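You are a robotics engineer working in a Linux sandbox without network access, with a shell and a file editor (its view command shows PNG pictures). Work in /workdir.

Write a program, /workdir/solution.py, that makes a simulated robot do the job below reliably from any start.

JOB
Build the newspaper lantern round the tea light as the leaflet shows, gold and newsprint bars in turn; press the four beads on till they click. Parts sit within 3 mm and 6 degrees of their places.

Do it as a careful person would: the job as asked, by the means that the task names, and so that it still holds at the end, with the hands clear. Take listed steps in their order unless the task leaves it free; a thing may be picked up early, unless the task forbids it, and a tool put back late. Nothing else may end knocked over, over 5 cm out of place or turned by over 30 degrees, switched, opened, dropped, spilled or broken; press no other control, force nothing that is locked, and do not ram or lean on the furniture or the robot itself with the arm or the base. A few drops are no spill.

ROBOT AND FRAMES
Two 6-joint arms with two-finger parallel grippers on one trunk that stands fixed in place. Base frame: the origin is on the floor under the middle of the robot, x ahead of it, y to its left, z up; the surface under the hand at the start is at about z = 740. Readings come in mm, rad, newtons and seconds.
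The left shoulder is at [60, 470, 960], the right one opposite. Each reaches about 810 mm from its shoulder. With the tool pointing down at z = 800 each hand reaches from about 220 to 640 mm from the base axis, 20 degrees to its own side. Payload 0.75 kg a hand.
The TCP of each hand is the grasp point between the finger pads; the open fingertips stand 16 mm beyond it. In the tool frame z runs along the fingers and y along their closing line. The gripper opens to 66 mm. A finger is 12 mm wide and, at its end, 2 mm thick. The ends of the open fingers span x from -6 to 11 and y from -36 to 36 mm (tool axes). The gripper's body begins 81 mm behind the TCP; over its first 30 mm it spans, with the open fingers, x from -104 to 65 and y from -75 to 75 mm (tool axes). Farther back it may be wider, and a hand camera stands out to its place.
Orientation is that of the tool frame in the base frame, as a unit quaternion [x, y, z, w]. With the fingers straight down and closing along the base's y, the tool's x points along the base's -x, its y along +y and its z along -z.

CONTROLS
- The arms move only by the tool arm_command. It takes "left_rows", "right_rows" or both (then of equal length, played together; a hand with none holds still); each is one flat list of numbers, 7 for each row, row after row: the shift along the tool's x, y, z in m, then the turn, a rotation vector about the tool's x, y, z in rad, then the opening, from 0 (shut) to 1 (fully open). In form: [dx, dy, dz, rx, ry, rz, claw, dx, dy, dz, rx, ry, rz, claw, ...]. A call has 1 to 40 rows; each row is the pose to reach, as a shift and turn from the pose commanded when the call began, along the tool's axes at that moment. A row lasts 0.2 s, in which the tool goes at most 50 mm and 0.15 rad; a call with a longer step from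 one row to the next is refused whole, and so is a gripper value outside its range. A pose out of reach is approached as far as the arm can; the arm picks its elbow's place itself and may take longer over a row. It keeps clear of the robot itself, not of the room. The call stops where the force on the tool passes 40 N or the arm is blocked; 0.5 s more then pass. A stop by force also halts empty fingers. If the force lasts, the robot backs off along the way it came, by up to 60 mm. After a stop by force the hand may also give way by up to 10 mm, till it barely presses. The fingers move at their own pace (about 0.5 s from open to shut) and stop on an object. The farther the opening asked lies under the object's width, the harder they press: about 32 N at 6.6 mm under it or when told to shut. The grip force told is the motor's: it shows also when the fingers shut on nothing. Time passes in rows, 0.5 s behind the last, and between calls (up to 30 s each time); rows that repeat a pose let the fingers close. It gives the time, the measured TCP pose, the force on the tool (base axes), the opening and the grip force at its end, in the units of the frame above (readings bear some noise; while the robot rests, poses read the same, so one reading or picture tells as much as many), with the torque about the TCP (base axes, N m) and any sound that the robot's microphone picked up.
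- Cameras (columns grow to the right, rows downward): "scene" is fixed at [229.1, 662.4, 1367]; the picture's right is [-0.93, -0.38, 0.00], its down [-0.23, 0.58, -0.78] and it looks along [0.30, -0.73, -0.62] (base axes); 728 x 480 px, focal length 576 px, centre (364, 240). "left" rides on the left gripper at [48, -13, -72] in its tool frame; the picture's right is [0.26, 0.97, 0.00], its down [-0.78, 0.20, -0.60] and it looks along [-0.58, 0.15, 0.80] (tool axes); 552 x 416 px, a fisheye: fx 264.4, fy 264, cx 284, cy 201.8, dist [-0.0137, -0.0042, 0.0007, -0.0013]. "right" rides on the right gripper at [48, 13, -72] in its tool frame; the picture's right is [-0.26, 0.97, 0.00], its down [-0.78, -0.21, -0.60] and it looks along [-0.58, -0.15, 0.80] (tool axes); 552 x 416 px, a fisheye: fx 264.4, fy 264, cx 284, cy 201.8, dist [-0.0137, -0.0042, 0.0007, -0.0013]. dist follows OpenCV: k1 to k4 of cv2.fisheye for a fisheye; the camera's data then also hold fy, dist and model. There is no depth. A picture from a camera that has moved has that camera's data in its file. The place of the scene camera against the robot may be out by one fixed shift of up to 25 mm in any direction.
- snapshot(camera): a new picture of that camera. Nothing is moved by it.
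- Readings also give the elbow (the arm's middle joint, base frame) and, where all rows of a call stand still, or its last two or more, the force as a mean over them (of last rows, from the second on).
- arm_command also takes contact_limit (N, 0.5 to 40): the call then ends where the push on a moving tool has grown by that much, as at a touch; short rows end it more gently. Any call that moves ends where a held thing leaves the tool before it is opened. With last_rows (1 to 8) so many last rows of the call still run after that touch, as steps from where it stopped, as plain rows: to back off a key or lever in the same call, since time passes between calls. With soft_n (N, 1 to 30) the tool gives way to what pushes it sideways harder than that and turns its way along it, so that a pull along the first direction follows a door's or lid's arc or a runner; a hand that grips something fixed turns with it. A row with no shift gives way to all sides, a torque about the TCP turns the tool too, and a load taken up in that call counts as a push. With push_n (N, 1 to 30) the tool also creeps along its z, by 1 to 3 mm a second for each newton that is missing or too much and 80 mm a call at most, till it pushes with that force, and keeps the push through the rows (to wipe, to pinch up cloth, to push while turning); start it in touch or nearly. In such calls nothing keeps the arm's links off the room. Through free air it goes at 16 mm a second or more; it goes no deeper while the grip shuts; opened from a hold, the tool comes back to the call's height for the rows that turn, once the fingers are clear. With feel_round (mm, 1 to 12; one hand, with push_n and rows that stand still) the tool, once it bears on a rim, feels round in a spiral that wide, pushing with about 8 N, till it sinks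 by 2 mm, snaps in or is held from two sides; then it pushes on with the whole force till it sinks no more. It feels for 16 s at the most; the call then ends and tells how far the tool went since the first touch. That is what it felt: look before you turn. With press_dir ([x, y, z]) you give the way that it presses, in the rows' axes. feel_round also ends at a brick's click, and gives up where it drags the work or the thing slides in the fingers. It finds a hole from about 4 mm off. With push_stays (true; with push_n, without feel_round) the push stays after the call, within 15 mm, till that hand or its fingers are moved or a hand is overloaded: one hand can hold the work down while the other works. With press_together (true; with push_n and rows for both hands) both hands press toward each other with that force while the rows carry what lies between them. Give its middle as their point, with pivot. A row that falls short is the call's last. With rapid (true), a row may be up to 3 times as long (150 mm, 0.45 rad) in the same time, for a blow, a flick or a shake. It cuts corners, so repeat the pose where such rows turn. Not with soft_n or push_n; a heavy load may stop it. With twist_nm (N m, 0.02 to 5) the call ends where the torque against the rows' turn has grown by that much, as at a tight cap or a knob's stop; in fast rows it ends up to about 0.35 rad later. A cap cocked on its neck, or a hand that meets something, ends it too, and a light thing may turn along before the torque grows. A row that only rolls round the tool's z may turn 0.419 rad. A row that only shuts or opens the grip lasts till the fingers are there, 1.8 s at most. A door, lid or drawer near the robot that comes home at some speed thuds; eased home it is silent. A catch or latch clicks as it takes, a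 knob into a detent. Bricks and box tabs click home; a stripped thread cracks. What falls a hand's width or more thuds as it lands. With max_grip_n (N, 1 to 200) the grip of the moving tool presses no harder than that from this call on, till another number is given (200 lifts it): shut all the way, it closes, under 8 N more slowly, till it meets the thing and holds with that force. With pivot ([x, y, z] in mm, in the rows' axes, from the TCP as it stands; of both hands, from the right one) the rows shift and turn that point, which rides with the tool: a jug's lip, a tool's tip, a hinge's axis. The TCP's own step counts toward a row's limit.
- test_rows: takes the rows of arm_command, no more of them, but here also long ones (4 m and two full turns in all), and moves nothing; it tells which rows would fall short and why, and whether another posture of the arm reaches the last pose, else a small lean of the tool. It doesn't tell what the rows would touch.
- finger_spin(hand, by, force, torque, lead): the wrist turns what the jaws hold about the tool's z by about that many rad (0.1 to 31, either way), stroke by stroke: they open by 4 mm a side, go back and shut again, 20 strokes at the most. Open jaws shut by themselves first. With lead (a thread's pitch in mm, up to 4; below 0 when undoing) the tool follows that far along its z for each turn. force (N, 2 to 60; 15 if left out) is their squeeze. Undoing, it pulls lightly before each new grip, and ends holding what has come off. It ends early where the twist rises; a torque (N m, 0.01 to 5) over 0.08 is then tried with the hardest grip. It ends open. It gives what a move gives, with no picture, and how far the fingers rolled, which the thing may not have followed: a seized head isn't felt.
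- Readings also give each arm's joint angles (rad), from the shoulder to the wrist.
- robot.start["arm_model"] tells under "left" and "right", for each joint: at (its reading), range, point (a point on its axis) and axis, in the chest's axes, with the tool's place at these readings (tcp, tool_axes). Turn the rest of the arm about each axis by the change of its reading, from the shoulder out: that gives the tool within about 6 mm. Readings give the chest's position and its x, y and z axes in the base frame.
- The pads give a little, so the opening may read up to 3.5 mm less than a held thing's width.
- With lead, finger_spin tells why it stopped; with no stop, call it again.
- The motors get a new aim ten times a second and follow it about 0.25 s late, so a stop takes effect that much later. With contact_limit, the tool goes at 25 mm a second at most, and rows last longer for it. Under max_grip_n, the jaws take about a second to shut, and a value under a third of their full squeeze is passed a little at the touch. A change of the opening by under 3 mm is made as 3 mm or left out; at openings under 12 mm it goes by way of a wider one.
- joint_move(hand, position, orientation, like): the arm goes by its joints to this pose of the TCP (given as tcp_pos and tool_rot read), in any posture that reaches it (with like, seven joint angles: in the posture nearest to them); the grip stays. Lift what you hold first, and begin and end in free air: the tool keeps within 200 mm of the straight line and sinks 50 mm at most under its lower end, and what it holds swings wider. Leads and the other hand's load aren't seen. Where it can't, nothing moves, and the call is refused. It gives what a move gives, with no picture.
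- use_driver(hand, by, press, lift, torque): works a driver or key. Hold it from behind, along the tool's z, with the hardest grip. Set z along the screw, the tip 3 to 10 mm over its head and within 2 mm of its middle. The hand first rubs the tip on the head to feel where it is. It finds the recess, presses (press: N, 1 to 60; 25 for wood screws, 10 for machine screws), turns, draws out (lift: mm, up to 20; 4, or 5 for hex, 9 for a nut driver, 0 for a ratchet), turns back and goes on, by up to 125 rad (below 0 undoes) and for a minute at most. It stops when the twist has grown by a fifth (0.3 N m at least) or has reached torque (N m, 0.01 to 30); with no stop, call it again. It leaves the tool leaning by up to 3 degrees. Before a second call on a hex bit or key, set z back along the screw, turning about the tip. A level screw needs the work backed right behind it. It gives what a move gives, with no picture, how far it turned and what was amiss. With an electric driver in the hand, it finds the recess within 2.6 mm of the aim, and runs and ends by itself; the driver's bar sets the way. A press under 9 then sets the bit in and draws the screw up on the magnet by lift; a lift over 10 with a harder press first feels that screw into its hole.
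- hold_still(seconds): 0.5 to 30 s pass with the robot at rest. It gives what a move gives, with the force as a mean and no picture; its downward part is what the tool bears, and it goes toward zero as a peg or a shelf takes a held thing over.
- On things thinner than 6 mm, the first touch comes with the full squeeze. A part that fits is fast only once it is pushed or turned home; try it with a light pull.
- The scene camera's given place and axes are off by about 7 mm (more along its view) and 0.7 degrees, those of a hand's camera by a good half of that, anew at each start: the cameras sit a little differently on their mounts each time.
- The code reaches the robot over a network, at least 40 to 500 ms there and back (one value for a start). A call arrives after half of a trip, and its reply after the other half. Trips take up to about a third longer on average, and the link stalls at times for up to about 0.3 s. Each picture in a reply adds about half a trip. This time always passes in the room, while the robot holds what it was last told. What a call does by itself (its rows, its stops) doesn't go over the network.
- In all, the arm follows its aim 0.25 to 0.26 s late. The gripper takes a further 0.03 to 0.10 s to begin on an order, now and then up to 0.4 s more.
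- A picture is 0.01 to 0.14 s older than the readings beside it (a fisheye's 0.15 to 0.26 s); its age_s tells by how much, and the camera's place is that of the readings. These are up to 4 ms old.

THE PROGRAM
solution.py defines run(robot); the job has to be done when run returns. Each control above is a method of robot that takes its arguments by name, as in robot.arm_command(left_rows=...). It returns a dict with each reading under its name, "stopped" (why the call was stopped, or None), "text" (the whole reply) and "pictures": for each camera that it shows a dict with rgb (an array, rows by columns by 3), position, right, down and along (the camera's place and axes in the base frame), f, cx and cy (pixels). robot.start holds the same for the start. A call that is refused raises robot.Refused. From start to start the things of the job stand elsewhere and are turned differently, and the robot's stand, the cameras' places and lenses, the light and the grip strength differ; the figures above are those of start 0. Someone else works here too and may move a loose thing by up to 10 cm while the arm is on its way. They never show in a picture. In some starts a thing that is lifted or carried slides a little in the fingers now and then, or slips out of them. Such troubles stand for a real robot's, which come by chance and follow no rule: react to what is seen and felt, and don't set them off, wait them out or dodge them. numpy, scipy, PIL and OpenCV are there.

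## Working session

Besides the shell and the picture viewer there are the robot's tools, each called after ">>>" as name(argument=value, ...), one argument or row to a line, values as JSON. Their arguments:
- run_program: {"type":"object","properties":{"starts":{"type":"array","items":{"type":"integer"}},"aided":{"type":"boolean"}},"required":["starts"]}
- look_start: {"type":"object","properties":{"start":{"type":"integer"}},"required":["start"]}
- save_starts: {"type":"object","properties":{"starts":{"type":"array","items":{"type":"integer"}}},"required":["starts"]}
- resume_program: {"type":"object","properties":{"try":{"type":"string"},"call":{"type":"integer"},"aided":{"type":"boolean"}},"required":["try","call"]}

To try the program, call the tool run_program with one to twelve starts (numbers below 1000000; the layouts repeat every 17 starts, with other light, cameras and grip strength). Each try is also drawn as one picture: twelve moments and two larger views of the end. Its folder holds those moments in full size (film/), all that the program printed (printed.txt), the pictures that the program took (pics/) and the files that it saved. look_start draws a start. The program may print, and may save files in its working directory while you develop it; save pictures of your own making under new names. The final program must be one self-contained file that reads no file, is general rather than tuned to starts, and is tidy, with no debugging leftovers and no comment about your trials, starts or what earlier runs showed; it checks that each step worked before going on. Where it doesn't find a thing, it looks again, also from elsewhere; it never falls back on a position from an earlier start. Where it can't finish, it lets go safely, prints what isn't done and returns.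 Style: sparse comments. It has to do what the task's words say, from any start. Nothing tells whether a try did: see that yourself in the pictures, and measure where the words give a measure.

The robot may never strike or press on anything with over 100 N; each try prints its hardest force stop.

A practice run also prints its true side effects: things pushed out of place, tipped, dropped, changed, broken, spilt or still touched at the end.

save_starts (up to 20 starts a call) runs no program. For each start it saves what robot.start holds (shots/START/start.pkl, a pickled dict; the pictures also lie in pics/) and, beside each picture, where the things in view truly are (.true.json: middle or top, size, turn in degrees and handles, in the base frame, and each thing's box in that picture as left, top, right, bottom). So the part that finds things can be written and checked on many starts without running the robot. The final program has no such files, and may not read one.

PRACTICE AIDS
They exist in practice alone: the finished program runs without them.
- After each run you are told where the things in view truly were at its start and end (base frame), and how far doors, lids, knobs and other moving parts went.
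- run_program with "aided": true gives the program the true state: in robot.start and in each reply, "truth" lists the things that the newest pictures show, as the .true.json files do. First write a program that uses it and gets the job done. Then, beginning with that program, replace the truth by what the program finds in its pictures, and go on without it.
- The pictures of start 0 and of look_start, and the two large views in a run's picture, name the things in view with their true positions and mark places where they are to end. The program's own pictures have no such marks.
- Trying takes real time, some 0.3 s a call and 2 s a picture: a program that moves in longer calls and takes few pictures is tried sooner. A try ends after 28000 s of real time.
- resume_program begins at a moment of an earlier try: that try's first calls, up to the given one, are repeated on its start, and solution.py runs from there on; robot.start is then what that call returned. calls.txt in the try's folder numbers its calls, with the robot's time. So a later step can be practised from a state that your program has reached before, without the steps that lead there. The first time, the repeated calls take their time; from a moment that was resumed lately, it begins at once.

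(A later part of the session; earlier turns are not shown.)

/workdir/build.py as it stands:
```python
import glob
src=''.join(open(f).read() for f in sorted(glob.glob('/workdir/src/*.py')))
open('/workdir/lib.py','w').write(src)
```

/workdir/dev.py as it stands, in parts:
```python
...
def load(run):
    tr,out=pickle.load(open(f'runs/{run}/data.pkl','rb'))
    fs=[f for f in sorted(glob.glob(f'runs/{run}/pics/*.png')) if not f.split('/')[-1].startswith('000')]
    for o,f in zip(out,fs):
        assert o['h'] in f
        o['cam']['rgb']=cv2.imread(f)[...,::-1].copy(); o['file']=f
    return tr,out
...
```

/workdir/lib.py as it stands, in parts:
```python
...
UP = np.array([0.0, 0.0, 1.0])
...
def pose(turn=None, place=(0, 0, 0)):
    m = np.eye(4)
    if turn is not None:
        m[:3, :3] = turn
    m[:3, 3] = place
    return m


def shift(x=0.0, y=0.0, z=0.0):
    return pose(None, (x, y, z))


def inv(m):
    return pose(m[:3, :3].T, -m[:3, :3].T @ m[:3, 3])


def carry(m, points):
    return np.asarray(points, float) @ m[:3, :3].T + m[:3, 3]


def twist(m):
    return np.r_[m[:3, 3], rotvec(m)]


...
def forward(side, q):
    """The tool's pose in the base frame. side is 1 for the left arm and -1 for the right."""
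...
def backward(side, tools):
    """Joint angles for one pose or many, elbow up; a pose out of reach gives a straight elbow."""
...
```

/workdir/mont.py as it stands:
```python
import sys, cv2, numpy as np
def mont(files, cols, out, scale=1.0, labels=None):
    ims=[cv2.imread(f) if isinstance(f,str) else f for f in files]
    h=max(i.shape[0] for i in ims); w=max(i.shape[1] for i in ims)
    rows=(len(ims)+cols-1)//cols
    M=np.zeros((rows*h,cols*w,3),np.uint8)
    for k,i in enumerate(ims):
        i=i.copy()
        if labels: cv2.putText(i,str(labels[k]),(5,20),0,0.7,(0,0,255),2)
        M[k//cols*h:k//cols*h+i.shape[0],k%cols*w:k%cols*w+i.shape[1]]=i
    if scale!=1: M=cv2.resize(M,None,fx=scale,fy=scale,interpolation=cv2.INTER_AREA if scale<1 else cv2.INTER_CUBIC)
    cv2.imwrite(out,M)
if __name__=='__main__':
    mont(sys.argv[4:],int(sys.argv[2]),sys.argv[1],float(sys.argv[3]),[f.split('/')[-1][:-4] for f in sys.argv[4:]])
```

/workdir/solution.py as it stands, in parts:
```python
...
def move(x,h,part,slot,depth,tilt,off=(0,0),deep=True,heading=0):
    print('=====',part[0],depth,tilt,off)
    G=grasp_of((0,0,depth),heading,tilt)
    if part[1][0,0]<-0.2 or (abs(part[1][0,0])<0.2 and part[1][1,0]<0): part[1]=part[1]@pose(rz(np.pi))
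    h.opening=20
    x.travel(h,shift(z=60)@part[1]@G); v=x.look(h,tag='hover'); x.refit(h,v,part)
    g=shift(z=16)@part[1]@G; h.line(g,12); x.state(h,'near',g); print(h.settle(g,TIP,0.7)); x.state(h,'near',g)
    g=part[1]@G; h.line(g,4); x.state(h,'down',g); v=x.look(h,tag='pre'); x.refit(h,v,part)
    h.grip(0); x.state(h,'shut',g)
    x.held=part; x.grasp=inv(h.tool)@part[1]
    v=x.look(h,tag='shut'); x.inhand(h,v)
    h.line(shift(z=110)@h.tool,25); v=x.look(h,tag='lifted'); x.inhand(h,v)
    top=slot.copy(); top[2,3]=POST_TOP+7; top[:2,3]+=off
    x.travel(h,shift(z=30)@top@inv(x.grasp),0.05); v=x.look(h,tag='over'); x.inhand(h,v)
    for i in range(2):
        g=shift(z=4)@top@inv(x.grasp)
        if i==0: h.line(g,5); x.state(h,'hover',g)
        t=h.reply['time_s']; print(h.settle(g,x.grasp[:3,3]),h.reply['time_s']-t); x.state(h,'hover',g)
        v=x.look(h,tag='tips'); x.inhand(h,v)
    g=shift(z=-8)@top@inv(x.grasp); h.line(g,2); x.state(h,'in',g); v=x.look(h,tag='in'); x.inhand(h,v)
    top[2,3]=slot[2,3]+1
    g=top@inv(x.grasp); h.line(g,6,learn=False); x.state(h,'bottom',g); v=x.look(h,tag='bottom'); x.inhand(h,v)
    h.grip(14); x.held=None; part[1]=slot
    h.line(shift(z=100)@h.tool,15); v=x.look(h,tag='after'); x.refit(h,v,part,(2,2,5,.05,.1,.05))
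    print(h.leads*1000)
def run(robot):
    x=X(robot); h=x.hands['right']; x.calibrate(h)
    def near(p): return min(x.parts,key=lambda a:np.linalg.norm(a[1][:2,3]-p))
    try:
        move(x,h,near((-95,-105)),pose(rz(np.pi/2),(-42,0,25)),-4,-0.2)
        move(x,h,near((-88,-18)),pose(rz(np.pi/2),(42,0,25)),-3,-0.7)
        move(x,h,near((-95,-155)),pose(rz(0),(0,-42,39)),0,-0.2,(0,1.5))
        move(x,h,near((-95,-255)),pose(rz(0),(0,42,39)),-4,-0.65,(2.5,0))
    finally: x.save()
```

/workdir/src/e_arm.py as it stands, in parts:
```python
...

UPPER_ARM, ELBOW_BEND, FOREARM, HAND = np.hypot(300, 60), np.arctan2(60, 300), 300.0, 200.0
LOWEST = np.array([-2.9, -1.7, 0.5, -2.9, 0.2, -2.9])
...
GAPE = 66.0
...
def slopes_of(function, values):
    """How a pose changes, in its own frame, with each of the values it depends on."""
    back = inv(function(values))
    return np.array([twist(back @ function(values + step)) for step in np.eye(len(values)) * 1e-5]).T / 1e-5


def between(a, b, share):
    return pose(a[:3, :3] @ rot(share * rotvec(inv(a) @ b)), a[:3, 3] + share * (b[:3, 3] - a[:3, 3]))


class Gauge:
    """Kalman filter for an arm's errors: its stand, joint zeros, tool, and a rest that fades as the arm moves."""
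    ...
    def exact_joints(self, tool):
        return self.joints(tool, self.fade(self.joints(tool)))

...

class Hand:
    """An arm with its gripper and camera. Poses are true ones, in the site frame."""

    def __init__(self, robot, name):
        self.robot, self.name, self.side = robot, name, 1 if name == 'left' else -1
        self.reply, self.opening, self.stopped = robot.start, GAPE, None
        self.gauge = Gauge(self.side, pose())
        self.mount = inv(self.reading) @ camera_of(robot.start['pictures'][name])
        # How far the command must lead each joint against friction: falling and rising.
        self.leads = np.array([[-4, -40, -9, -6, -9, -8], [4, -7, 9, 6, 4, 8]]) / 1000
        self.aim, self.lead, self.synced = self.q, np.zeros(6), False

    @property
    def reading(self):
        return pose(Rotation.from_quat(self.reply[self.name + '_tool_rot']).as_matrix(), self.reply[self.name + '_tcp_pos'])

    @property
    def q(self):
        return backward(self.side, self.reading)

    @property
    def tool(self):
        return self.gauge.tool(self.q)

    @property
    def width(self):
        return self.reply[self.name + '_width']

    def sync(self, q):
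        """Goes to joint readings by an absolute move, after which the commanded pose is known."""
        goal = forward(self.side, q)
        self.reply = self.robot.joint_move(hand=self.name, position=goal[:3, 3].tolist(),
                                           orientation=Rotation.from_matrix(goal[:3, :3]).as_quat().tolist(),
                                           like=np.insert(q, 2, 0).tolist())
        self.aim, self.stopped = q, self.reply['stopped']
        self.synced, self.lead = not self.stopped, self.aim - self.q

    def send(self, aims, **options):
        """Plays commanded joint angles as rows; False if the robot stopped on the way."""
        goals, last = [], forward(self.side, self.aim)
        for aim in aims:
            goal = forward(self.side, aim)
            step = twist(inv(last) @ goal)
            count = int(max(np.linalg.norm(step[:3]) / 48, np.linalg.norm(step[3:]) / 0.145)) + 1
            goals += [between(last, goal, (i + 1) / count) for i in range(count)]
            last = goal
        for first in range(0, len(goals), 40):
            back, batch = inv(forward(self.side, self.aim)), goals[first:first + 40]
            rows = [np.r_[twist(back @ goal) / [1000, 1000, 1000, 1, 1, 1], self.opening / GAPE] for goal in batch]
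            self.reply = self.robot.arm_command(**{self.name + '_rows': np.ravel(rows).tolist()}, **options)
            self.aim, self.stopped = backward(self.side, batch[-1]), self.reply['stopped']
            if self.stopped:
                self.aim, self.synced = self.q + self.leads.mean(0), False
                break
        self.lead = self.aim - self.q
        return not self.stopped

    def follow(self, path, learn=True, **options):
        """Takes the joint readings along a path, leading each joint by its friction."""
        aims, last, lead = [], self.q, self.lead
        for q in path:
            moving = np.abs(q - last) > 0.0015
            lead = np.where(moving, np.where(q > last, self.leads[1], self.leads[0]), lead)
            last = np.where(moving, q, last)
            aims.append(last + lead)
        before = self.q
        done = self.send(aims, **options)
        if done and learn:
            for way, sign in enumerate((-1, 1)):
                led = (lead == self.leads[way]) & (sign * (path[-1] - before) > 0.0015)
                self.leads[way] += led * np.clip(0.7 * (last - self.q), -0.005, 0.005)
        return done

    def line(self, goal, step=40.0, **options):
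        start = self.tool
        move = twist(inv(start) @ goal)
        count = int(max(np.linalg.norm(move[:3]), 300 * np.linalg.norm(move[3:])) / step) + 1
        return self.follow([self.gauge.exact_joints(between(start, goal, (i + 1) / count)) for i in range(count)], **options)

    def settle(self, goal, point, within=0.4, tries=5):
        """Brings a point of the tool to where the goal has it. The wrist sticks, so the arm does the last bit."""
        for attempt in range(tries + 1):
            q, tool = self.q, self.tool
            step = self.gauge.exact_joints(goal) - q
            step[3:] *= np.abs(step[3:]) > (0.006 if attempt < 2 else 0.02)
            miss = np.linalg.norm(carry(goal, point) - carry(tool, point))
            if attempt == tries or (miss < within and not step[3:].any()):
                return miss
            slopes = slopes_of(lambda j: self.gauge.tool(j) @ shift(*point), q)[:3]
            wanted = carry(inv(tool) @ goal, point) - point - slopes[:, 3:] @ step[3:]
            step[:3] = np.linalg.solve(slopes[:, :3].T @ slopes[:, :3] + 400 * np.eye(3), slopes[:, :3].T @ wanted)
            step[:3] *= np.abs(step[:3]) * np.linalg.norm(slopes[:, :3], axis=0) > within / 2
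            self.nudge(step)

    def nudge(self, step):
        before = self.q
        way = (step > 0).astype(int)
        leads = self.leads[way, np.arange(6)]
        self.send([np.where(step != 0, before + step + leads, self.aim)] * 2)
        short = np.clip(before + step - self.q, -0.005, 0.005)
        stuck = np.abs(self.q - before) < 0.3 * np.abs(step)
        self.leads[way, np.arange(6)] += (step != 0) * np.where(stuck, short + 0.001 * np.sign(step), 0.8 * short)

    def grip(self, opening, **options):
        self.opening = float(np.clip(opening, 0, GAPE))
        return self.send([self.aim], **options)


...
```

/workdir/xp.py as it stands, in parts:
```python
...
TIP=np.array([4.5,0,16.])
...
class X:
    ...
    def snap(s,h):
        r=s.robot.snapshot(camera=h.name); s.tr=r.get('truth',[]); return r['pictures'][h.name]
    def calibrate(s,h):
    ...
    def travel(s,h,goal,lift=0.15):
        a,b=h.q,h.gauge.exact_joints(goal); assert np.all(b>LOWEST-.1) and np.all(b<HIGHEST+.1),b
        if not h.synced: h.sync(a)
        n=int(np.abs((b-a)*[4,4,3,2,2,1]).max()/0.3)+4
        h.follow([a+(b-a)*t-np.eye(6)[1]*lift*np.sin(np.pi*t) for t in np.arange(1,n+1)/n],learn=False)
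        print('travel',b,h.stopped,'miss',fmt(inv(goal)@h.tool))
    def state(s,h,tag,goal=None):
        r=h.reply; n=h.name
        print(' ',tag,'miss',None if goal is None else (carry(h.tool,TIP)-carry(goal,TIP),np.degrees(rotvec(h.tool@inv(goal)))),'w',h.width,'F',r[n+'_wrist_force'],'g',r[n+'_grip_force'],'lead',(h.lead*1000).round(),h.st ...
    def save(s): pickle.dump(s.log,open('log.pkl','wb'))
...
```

View /workdir/v/fr.png

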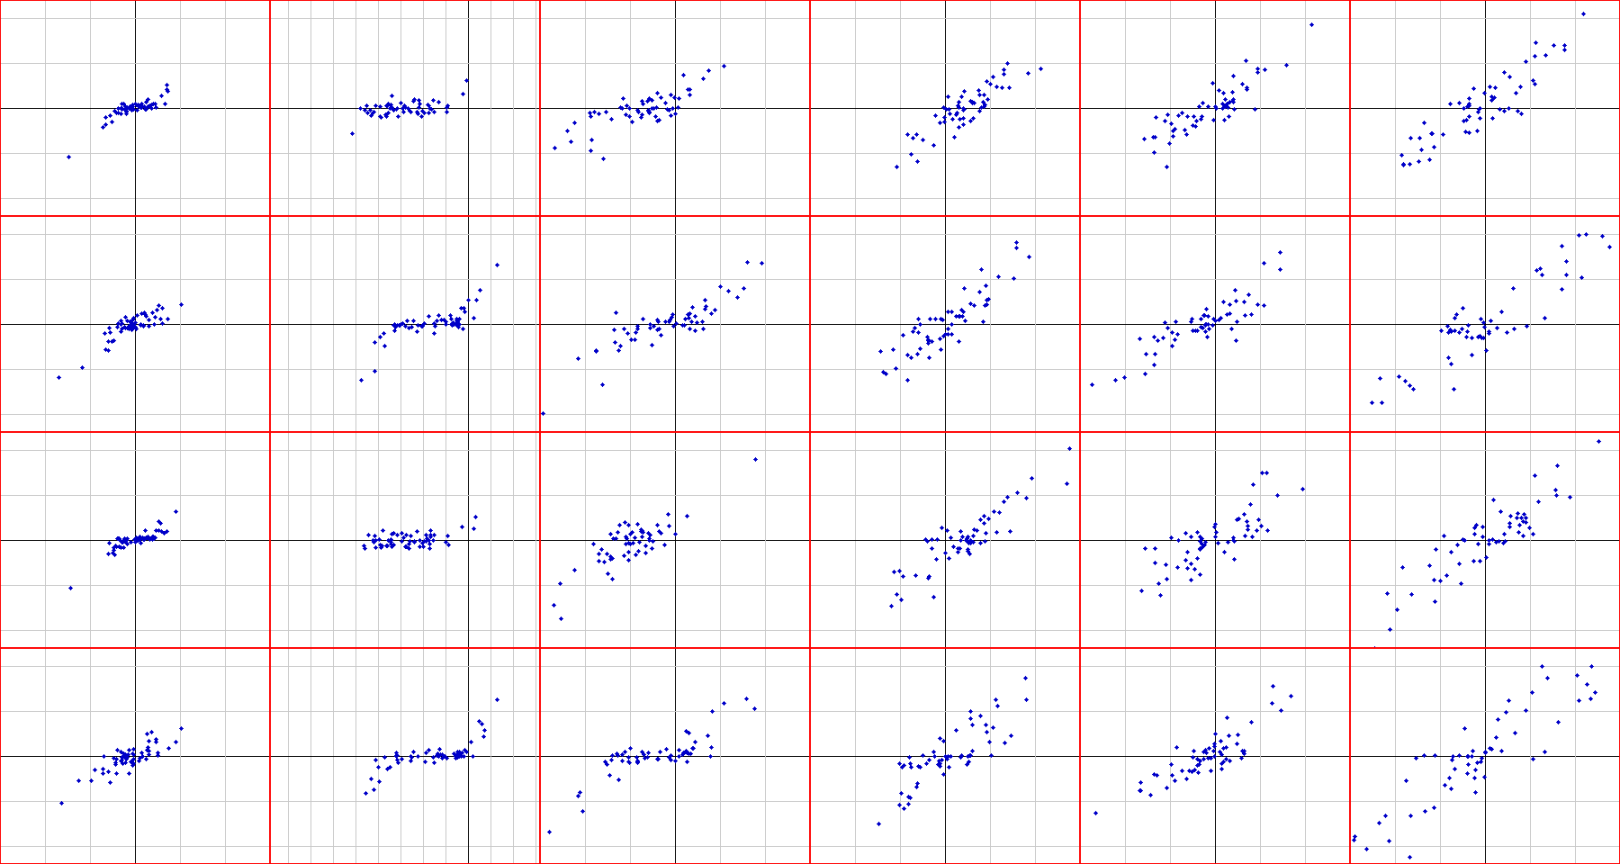

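```bash
cd /workdir; cat > t10.py <<'E'
from dev import *
for run in ['008_start4','008_start9']:
    for L,side in zip(pickle.load(open(f'runs/{run}/log.pkl','rb')),(-1,1)):
        for l in L[1:8]: print(((l['q']-L[7]['qc'])*1000).round(1), ((backward(side,l['M'])-L[7]['qc'])*1000).round(1), l['M'][:3,3], l['t'])
        d=np.array([twist(inv(forward(side,l['q']))@l['M']) for l in L]); print('rms',d.std(0)*[1,1,1,1e3,1e3,1e3])
E
python t10.py
```

```text
[  4.4   9.4  -7.4 -12.7   6.6   9.3] [  2.8   7.7  -5.1 -12.4   6.9   9.2] [498.9 -90.3 896. ] 5.3
[  4.4   9.4  -5.4 -12.7   6.6   9.3] [  3.    7.1  -1.9 -11.8   3.9  10.5] [498.7 -90.4 895.4] 6.7
[  4.4  11.4  -4.4 -12.7   4.6   9.3] [  3.    8.4  -2.7 -12.7   5.1  11.2] [498.6 -90.5 894.8] 8.2
[  2.4  11.4  -4.4 -12.7   4.6   9.3] [  2.8   8.4  -0.8 -12.    3.7   9.8] [498.5 -90.7 894.3] 9.6
[  2.4  11.4  -2.4 -12.7   4.6   9.3] [  2.6   8.4   1.2 -11.2   2.1   8.2] [498.4 -90.9 893.7] 11.1
[  2.4  11.4  -2.4 -12.7   4.6   9.3] [  2.   10.1  -0.5 -10.2   5.    7.9] [498.3 -91.  893.3] 12.5
[  2.4  12.4  -2.4 -12.7   4.6   9.3] [  2.5   9.5   1.9 -10.2   3.    8.9] [498.  -91.  892.9] 14.0
rms [0.34 0.28 0.38 1.15 0.97 0.99]
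[-0.8  1.8 -2.9  3.2  8.  -5.9] [-1.   0.4 -0.9  2.   7.8 -3.9] [349.1 250.9 829.9] 91.5
[-0.8  4.8 -2.9  3.2  6.  -5.9] [-0.2  2.6 -0.1 -0.9  6.  -1. ] [349.  251.1 829. ] 92.9
[-1.8  4.8 -2.9  1.2  6.  -5.9] [-1.   3.7 -1.1  0.8  7.6 -3.1] [349.  251.2 828.8] 94.4
[-1.8  4.8 -0.9  1.2  6.  -5.9] [-1.1  3.8 -0.4  0.8  6.7 -3.1] [348.9 251.3 828.6] 95.8
[-1.8  4.8 -0.9  1.2  6.  -5.9] [-1.4  3.4  1.1  0.8  5.6 -3.3] [348.7 251.6 828.4] 97.3
[-1.8  4.8 -0.9  1.2  6.  -5.9] [-1.8  3.6  1.7  0.8  4.7 -3.7] [348.7 251.8 828.2] 98.7
[-1.8  6.8 -0.9  1.2  5.  -5.9] [-1.9  3.5  2.4  0.7  4.2 -3.8] [348.6 251.9 828.1] 100.2
rms [0.29 0.23 0.23 0.85 1.07 1.16]
[ 2.4  4.4  6.6 -4.7  2.6 -0.7] [ 0.9  3.2  6.8 -1.8  3.3 -2.2] [497.4 -91.  895.6] 5.0
[ 2.4  4.4  6.6 -2.7  0.6 -0.7] [ 1.8  2.2  9.7 -2.8 -0.2 -0.9] [497.2 -91.  895.2] 6.2
[ 0.4  5.4  8.6 -2.7  0.6 -0.7] [ 1.   3.8  8.6 -1.7  2.5 -1.5] [497.1 -91.2 894.7] 7.3
[ 0.4  5.4  8.6 -2.7  0.6 -0.7] [ 0.9  2.9 12.  -0.2 -1.5 -2.7] [497.1 -91.3 894.3] 8.4
[ 0.4  5.4  8.6 -2.7  0.6 -0.7] [ 0.8  4.1 10.3 -1.5  0.6 -1.4] [497.1 -91.4 894. ] 9.6
[ 0.4  5.4  9.6 -2.7 -0.4 -0.7] [ 1.   4.2 12.1 -0.8 -1.2 -2.6] [496.9 -91.4 893.4] 10.7
[ 0.4  5.4  9.6 -2.7 -0.4 -0.7] [ 1.   4.1 13.4 -0.4 -2.1 -3.4] [496.8 -91.5 893.1] 11.9
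rms [0.39 0.36 0.4  1.34 1.1  1.1 ]
[ -0.8   1.8  -4.9   8.2   5.  -10.9] [-1.3  0.2 -2.1  8.3  4.3 -9.1] [349.6 249.6 830.3] 70.0
[ -1.8   1.8  -2.9   8.2   5.  -10.9] [-1.5  0.1 -0.1  8.2  2.4 -9.1] [349.3 249.9 829.9] 71.2
[ -1.8   1.8  -2.9   6.2   3.  -10.9] [-1.  -0.4  0.7  5.5  3.1 -6.7] [349.1 250.3 829.9] 72.3
[ -1.8   3.8  -0.9   6.2   3.  -10.9] [-1.1 -0.3  2.   5.5  1.9 -6.4] [348.9 250.5 829.6] 73.5
[ -1.8   3.8  -0.9   6.2   3.  -10.9] [-1.2 -0.6  3.3  5.4  0.8 -6.5] [348.7 250.7 829.4] 74.6
[ -1.8   3.8   1.1   6.2   3.  -10.9] [ -2.3   1.8   0.1   8.8   5.  -10.1] [348.8 250.6 829.2] 75.8
[-1.8  3.8  1.1  6.2  3.  -8.9] [ -2.4   1.6   1.3   8.8   4.  -10.1] [348.6 250.8 829. ] 76.9
rms [0.32 0.28 0.23 0.95 1.16 1.26]
```

```bash
cd /workdir; python - <<'E'
s=open('src/e_arm.py').read()
s=s.replace("np.hypot(300, 60), np.arctan2(60, 300), 300.0, 200.0","305.85, 0.196, 300.0, 199.7")
i=s.index('class Hand:')
s=s[:i]+'''class Hand:
    """An arm with its gripper and camera. Poses are true ones, in the site frame."""

    def __init__(self, robot, name):
        self.robot, self.name, self.side = robot, name, 1 if name == 'left' else -1
        self.gauge, self.opening = Gauge(self.side, pose()), GAPE
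        self.read(robot.start)
        self.mount = self.told_mount = inv(forward(self.side, self.q)) @ camera_of(robot.start['pictures'][name])
        # How far the command must lead each joint against friction: when it falls and when it rises.
        self.leads = np.array([[-3, -42, -14, -4, -6, -5], [3, -4, 2, 4, 2, 5]]) / 1000
        self.aim, self.synced = self.q, False

    def read(self, reply):
        self.reply, self.stopped, self.width = reply, reply['stopped'], reply[self.name + '_width']
        told = pose(Rotation.from_quat(reply[self.name + '_tool_rot']).as_matrix(), reply[self.name + '_tcp_pos'])
        q = np.delete(reply[self.name + '_joint angles'], 2)
        weights = np.array([0.01, 0.01, 0.01, 1, 1, 1])
        slopes = slopes_of(lambda j: forward(self.side, j), q) * weights[:, None]
        rest = twist(inv(forward(self.side, q)) @ told) * weights
        self.q = q + np.linalg.solve(slopes.T @ slopes + np.eye(6), slopes.T @ rest)

    @property
    def tool(self):
        return self.gauge.tool(self.q)

    def snapshot(self):
        picture = self.robot.snapshot(camera=self.name)['pictures'][self.name]
        self.q = backward(self.side, camera_of(picture) @ inv(self.told_mount))
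        return picture

    def sync(self, q):
        """Goes to joint readings by an absolute move, after which the commanded pose is known."""
        goal = forward(self.side, q)
        self.read(self.robot.joint_move(hand=self.name, position=goal[:3, 3].tolist(),
                                        orientation=Rotation.from_matrix(goal[:3, :3]).as_quat().tolist(),
                                        like=np.insert(q, 2, 0).tolist()))
        self.aim, self.synced = q, not self.stopped

    def send(self, aims, **options):
        """Plays commanded joint angles as rows; False if the robot stopped on the way."""
        goals, last = [], forward(self.side, self.aim)
        for aim in aims:
            goal = forward(self.side, aim)
            step = twist(inv(last) @ goal)
            count = int(max(np.linalg.norm(step[:3]) / 48, np.linalg.norm(step[3:]) / 0.145)) + 1
            goals += [between(last, goal, (i + 1) / count) for i in range(count)]
            last = goal
        for first in range(0, len(goals), 40):
            back, batch = inv(forward(self.side, self.aim)), goals[first:first + 40]
            rows = [np.r_[twist(back @ goal) / [1000, 1000, 1000, 1, 1, 1], self.opening / GAPE] for goal in batch]
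            self.read(self.robot.arm_command(**{self.name + '_rows': np.ravel(rows).tolist()}, **options))
            self.aim = backward(self.side, batch[-1])
            if self.stopped:
                self.aim, self.synced = self.q + self.leads.mean(0), False
                return False
        return True

    def follow(self, path, **options):
        """Takes the joint readings along a path, leading each joint by its friction."""
        aims, last, aim = [], self.q, self.aim
        for q in path:
            moving = np.abs(q - last) > 0.001
            aim = np.where(moving, q + np.where(q > last, self.leads[1], self.leads[0]), aim)
            last = np.where(moving, q, last)
            aims.append(aim)
        return self.send(aims, **options)

    def straight(self, start, goal, step):
        move = twist(inv(start) @ goal)
        count = int(max(np.linalg.norm(move[:3]), 300 * np.linalg.norm(move[3:])) / step) + 1
        return [self.gauge.exact_joints(between(start, goal, (i + 1) / count)) for i in range(count)]

    def line(self, goal, step=30.0, **options):
        return self.follow(self.straight(self.tool, goal, step), **options)

    def settle(self, goal, point, within=0.5, tries=4, up=UP):
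        """Comes down to a pose, again and again if need be, each joint always from the same side."""
        for _ in range(tries):
            q, above = self.gauge.exact_joints(goal), shift(*8 * up) @ goal
            away = self.gauge.exact_joints(above) - q
            away = np.where(away < 0, -1, 1) * np.maximum(np.abs(away), [0.005, 0.006, 0.008, 0.012, 0.012, 0.016])
            path = self.straight(self.tool, above, 12)[:-1] + [q + away * s for s in (1, 1, 0.75, 0.5, 0.25, 0)]
            if not self.follow(path):
                return False
            self.leads[(away < 0).astype(int), np.arange(6)] += np.clip(q - self.q, -0.015, 0.015)
            miss = carry(self.tool, point) - carry(goal, point)
            print('    settle', miss, ((self.q - q) * 1000).round(1), np.sign(-away), ((self.aim - self.q) * 1000).round(1))
            if np.hypot(*miss[:2]) < within and abs(miss[2]) < 3 * within:
                return True
        return False

    def grip(self, opening, **options):
        self.opening = float(np.clip(opening, 0, GAPE))
        return self.send([self.aim], **options)


def camera_of(picture):
    axes = Rotation.from_matrix(np.c_[picture['right'], picture['down'], picture['along']]).as_matrix()
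    return pose(axes, picture['position'])
'''
open('src/e_arm.py','w').write(s)
s=open('xp.py').read()
s=s.replace("r=s.robot.snapshot(camera=h.name); s.tr=r.get('truth',[]); return r['pictures'][h.name]","r=s.robot.snapshot(camera=h.name); s.tr=r.get('truth',[]); p=r['pictures'][h.name]; h.q=backward(h.side,camera_of(p)@inv(h.told_mount)); return p")
s=s.replace(",learn=False","").replace("(h.lead*1000)","((h.aim-h.q)*1000)")
open('xp.py','w').write(s)
s=open('solution.py').read()
s=s.replace("h.line(g,12); x.state(h,'near',g); print(h.settle(g,TIP,0.7)); x.state(h,'near',g)","h.settle(g,TIP,0.3)").replace(",learn=False","")
s=s.replace("        if i==0: h.line(g,5); x.state(h,'hover',g)\n","").replace("t=h.reply['time_s']; print(h.settle(g,x.grasp[:3,3]),h.reply['time_s']-t); x.state(h,'hover',g)","h.settle(g,x.grasp[:3,3],0.3)")
s=s.replace("-4,-0.2)","-4,-0.42)").replace("0,-0.2,","0,-0.35,").replace("-4,-0.65,","-4,-0.7,")
open('solution.py','w').write(s)
E
python build.py; cat > show.py <<'E'
from dev import *
import sys
def loadlog(run):
    L=pickle.load(open(f'runs/{run}/log.pkl','rb'))
    fs=[f for f in sorted(glob.glob(f'runs/{run}/pics/*.png')) if not f.split('/')[-1].startswith('000')]
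    return L,fs
if __name__=='__main__':
    L,fs=loadlog(sys.argv[1]); fs=fs[len(fs)-len(L):]
    idx=[int(a) for a in sys.argv[2:]]
    mont([cv2.imread(fs[i])[:300,60:500] for i in idx],3,'v/m.png',1.2,[f"{i} {L[i]['tag']}" for i in idx])
E
python show.py 009_start0 0 1 2 3 4
```

```text
(no output)
```

View /workdir/v/m.png

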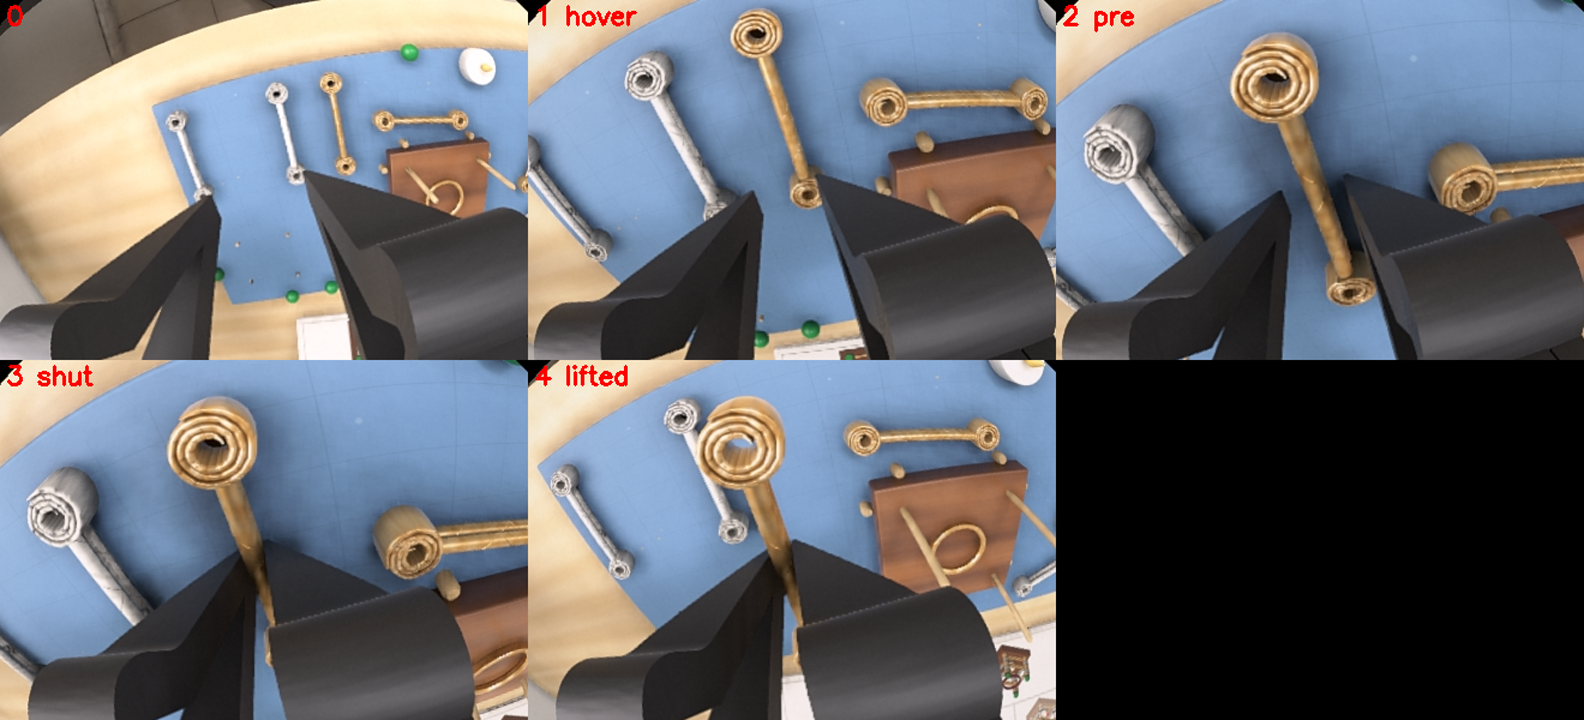

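>>> run_program(
  starts=[0],
  aided=true,
)

```text
start 0: the program ran to its end; ended at 212 s after 128 calls; force stops 0; side effects: none; picture: runs/010_start0/film.png
truly, at the start (base frame, mm): battery tea light middle [367.0, 43.0, 770.0], turned -70.0 degrees; gold bar middle [474.0, 137.0, 759.0], turned 159.0 degrees; gold bar middle [420.0, -28.0, 759.0], turned 85.0 degrees; newsprint bar middle [573.0, 123.0, 759.0], turned 114.0 degrees; newsprint bar middle [413.0, -165.0, 759.0], turned 0.0 degrees; gold bar middle [413.0, 195.0, 759.0], turned 0.0 degrees; gold bar middle [413.0, -115.0, 759.0], turned 0.0 degrees; newsprint bar middle [416.0, 274.0, 757.0], turned 139.0 degrees; newsprint bar middle [413.0, -265.0, 759.0], turned 0.0 degrees; bangle crown middle [541.0, 243.0, 756.0], turned -94.0 degrees; top bead middle [564.0, -287.0, 760.0], turned 38.0 degrees; top bead middle [351.0, -33.0, 760.0], turned 141.0 degrees; top bead middle [621.0, -203.0, 760.0], turned -69.0 degrees; top bead middle [616.0, -151.0, 760.0], turned -47.0 degrees; lantern foot middle [508.0, -10.0, 797.0], turned -90.0 degrees; blue work board middle [488.0, -10.0, 751.0], turned -90.0 degrees
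truly, at the end (base frame, mm): battery tea light middle [367.0, 43.0, 770.0], turned -70.0 degrees; gold bar middle [474.0, 137.0, 759.0], turned 159.0 degrees; gold bar middle [550.0, -10.0, 777.0], turned 90.0 degrees; newsprint bar middle [573.0, 124.0, 759.0], turned 114.0 degrees; newsprint bar middle [509.0, -52.0, 791.0], turned 0.0 degrees; gold bar middle [413.0, 195.0, 759.0], turned 0.0 degrees; gold bar middle [468.0, -10.0, 777.0], turned 90.0 degrees; newsprint bar middle [417.0, 275.0, 757.0], turned 140.0 degrees; newsprint bar middle [517.0, 86.0, 762.0], turned -5.0 degrees; bangle crown middle [541.0, 244.0, 756.0], turned -94.0 degrees; top bead middle [565.0, -286.0, 760.0], turned 38.0 degrees; top bead middle [351.0, -33.0, 760.0], turned 141.0 degrees; top bead middle [622.0, -202.0, 760.0], turned -69.0 degrees; top bead middle [617.0, -150.0, 760.0], turned -47.0 degrees; lantern foot middle [509.0, -10.0, 797.0], turned -90.0 degrees; blue work board middle [488.0, -9.0, 751.0], turned -90.0 degrees
  -4.7   2.3  -0.7]
    settle [-1.74 -0.26 -7.01] [ 2.5 11.  -0.4 -1.4  1.4  1.7] [ 1.  1.  1. -1. -1.  1.] [ -0.4 -27.6 -13.1  -3.3   0.8  -2.4]
    settle [1.6  0.52 6.47] [ -3.3   1.3 -24.8   9.8  13.2  -9.6] [ 1.  1.  1. -1. -1.  1.] [  2.9 -28.9  11.7 -13.1 -12.4   7.2]
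    settle [ 0.68  0.5  -2.53] [ 0.8  3.   5.2 -7.7 -9.5  5.9] [ 1.  1.  1. -1. -1.  1.] [  2.1 -31.9  -3.4  -5.4  -2.9   1.3]
  look tips innov [-0.02  0.83  0.59] rv[-0.07  0.1  -0.03] 0.91 163
  inhand move [-0.03  0.06 -0.8 ] rv[0.07 0.73 0.  ] 0.86 62 sig [0.38 0.47 1.13 1.17 1.69 0.63]
   at [ 3.73 43.34 98.9 ] rv[0.05 0.45 0.19] TRUE newsprint [ 3. 44. 98.] yaw 0 tilt 3
    settle [-1.06 -0.06 -3.76] [ 0.   4.3  1.   5.1 -0.5 -4.2] [-1.  1.  1. -1. -1.  1.] [ -1.6 -36.2  -4.4 -10.4  -2.4   5.6]
    settle [0.5  0.87 1.27] [ 1.3  2.9 -7.3 -4.9  1.4  2.1] [-1.  1.  1. -1. -1.  1.] [ -3.  -39.1   2.9  -5.6  -3.8   3.5]
    settle [-1.25 -0.44 -5.7 ] [ 0.8  2.8 11.6 -0.4 -7.   3.9] [-1.  1.  1. -1. -1.  1.] [ -3.8 -41.8  -8.7  -5.2   3.2  -0.4]
    settle [ 0.33 -0.53  4.69] [-1.3 -5.8 -4.6  3.9  7.6 -5.8] [-1.  1.  1. -1. -1.  1.] [ -2.6 -36.   -4.2  -9.1  -4.5   5.4]
  look tips innov [-0.3   0.6   0.38] rv[-0.03  0.03 -0.02] 0.92 179
  inhand move [ 0.2  -0.06 -0.42] rv[0.11 0.05 0.19] 0.82 61 sig [0.41 0.46 1.2  1.32 1.68 0.62]
   at [  3.78  41.97 106.34] rv[0.25 0.04 0.13] TRUE newsprint [  3.  42. 106.] yaw 0 tilt 2
  in miss (array([0.63, 1.12, 6.06]), array([ 0.76, -0.34, -0.23])) w 4.8 F [8.4, 17.0, 1.6] g 32.2 lead [  2. -25.  -8.  -8.  -1.  -3.] None [] 202.2
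  look in innov [-0.24  0.02  0.07] rv[ 0.03  0.01 -0.01] 0.91 167
  inhand move [-0.17  0.09 -0.49] rv[0.05 0.92 0.01] 0.83 61 sig [0.42 0.43 1.   1.22 1.47 0.59]
   at [ 3.03 43.17 96.03] rv[ 0.65  0.49 -0.22] TRUE newsprint [ 2. 43. 96.] yaw -1 tilt 1
  bottom miss (array([ 3.16, 15.26, 57.53]), array([ 3.73, -3.37,  0.52])) w 4.9 F [-3.2, 5.1, 22.5] g 32.2 lead [-11.  35.  19.   7. -15.   6.] None [] 205.6
  look bottom innov [-0.27 -0.1  -0.02] rv[ 0.1  -0.07 -0.01] 0.72 95
  inhand move [0.09 0.18 0.66] rv[-0.05  2.06 -0.16] 0.68 50 sig [0.53 0.45 1.09 1.34 1.62 0.62]
   at [ 5.86 58.23 99.21] rv[ 3.65 -1.47  0.44] TRUE newsprint [ 4. 57. 99.] yaw 0 tilt 2
  look after innov [ 0.31  0.47 -0.3 ] rv[-0.04 -0.    0.05] 0.92 117
  part [-0.01 41.99 38.98] rv[ 0.    0.02 -0.02] 0.0 0 TRUE gold [-40.   0.  25.] yaw 90 tilt 0
[[ -2.55 -42.    -5.91  -9.08  -4.46  -7.27]
 [  2.08 -36.    -4.15  14.34   4.49   5.37]]
```

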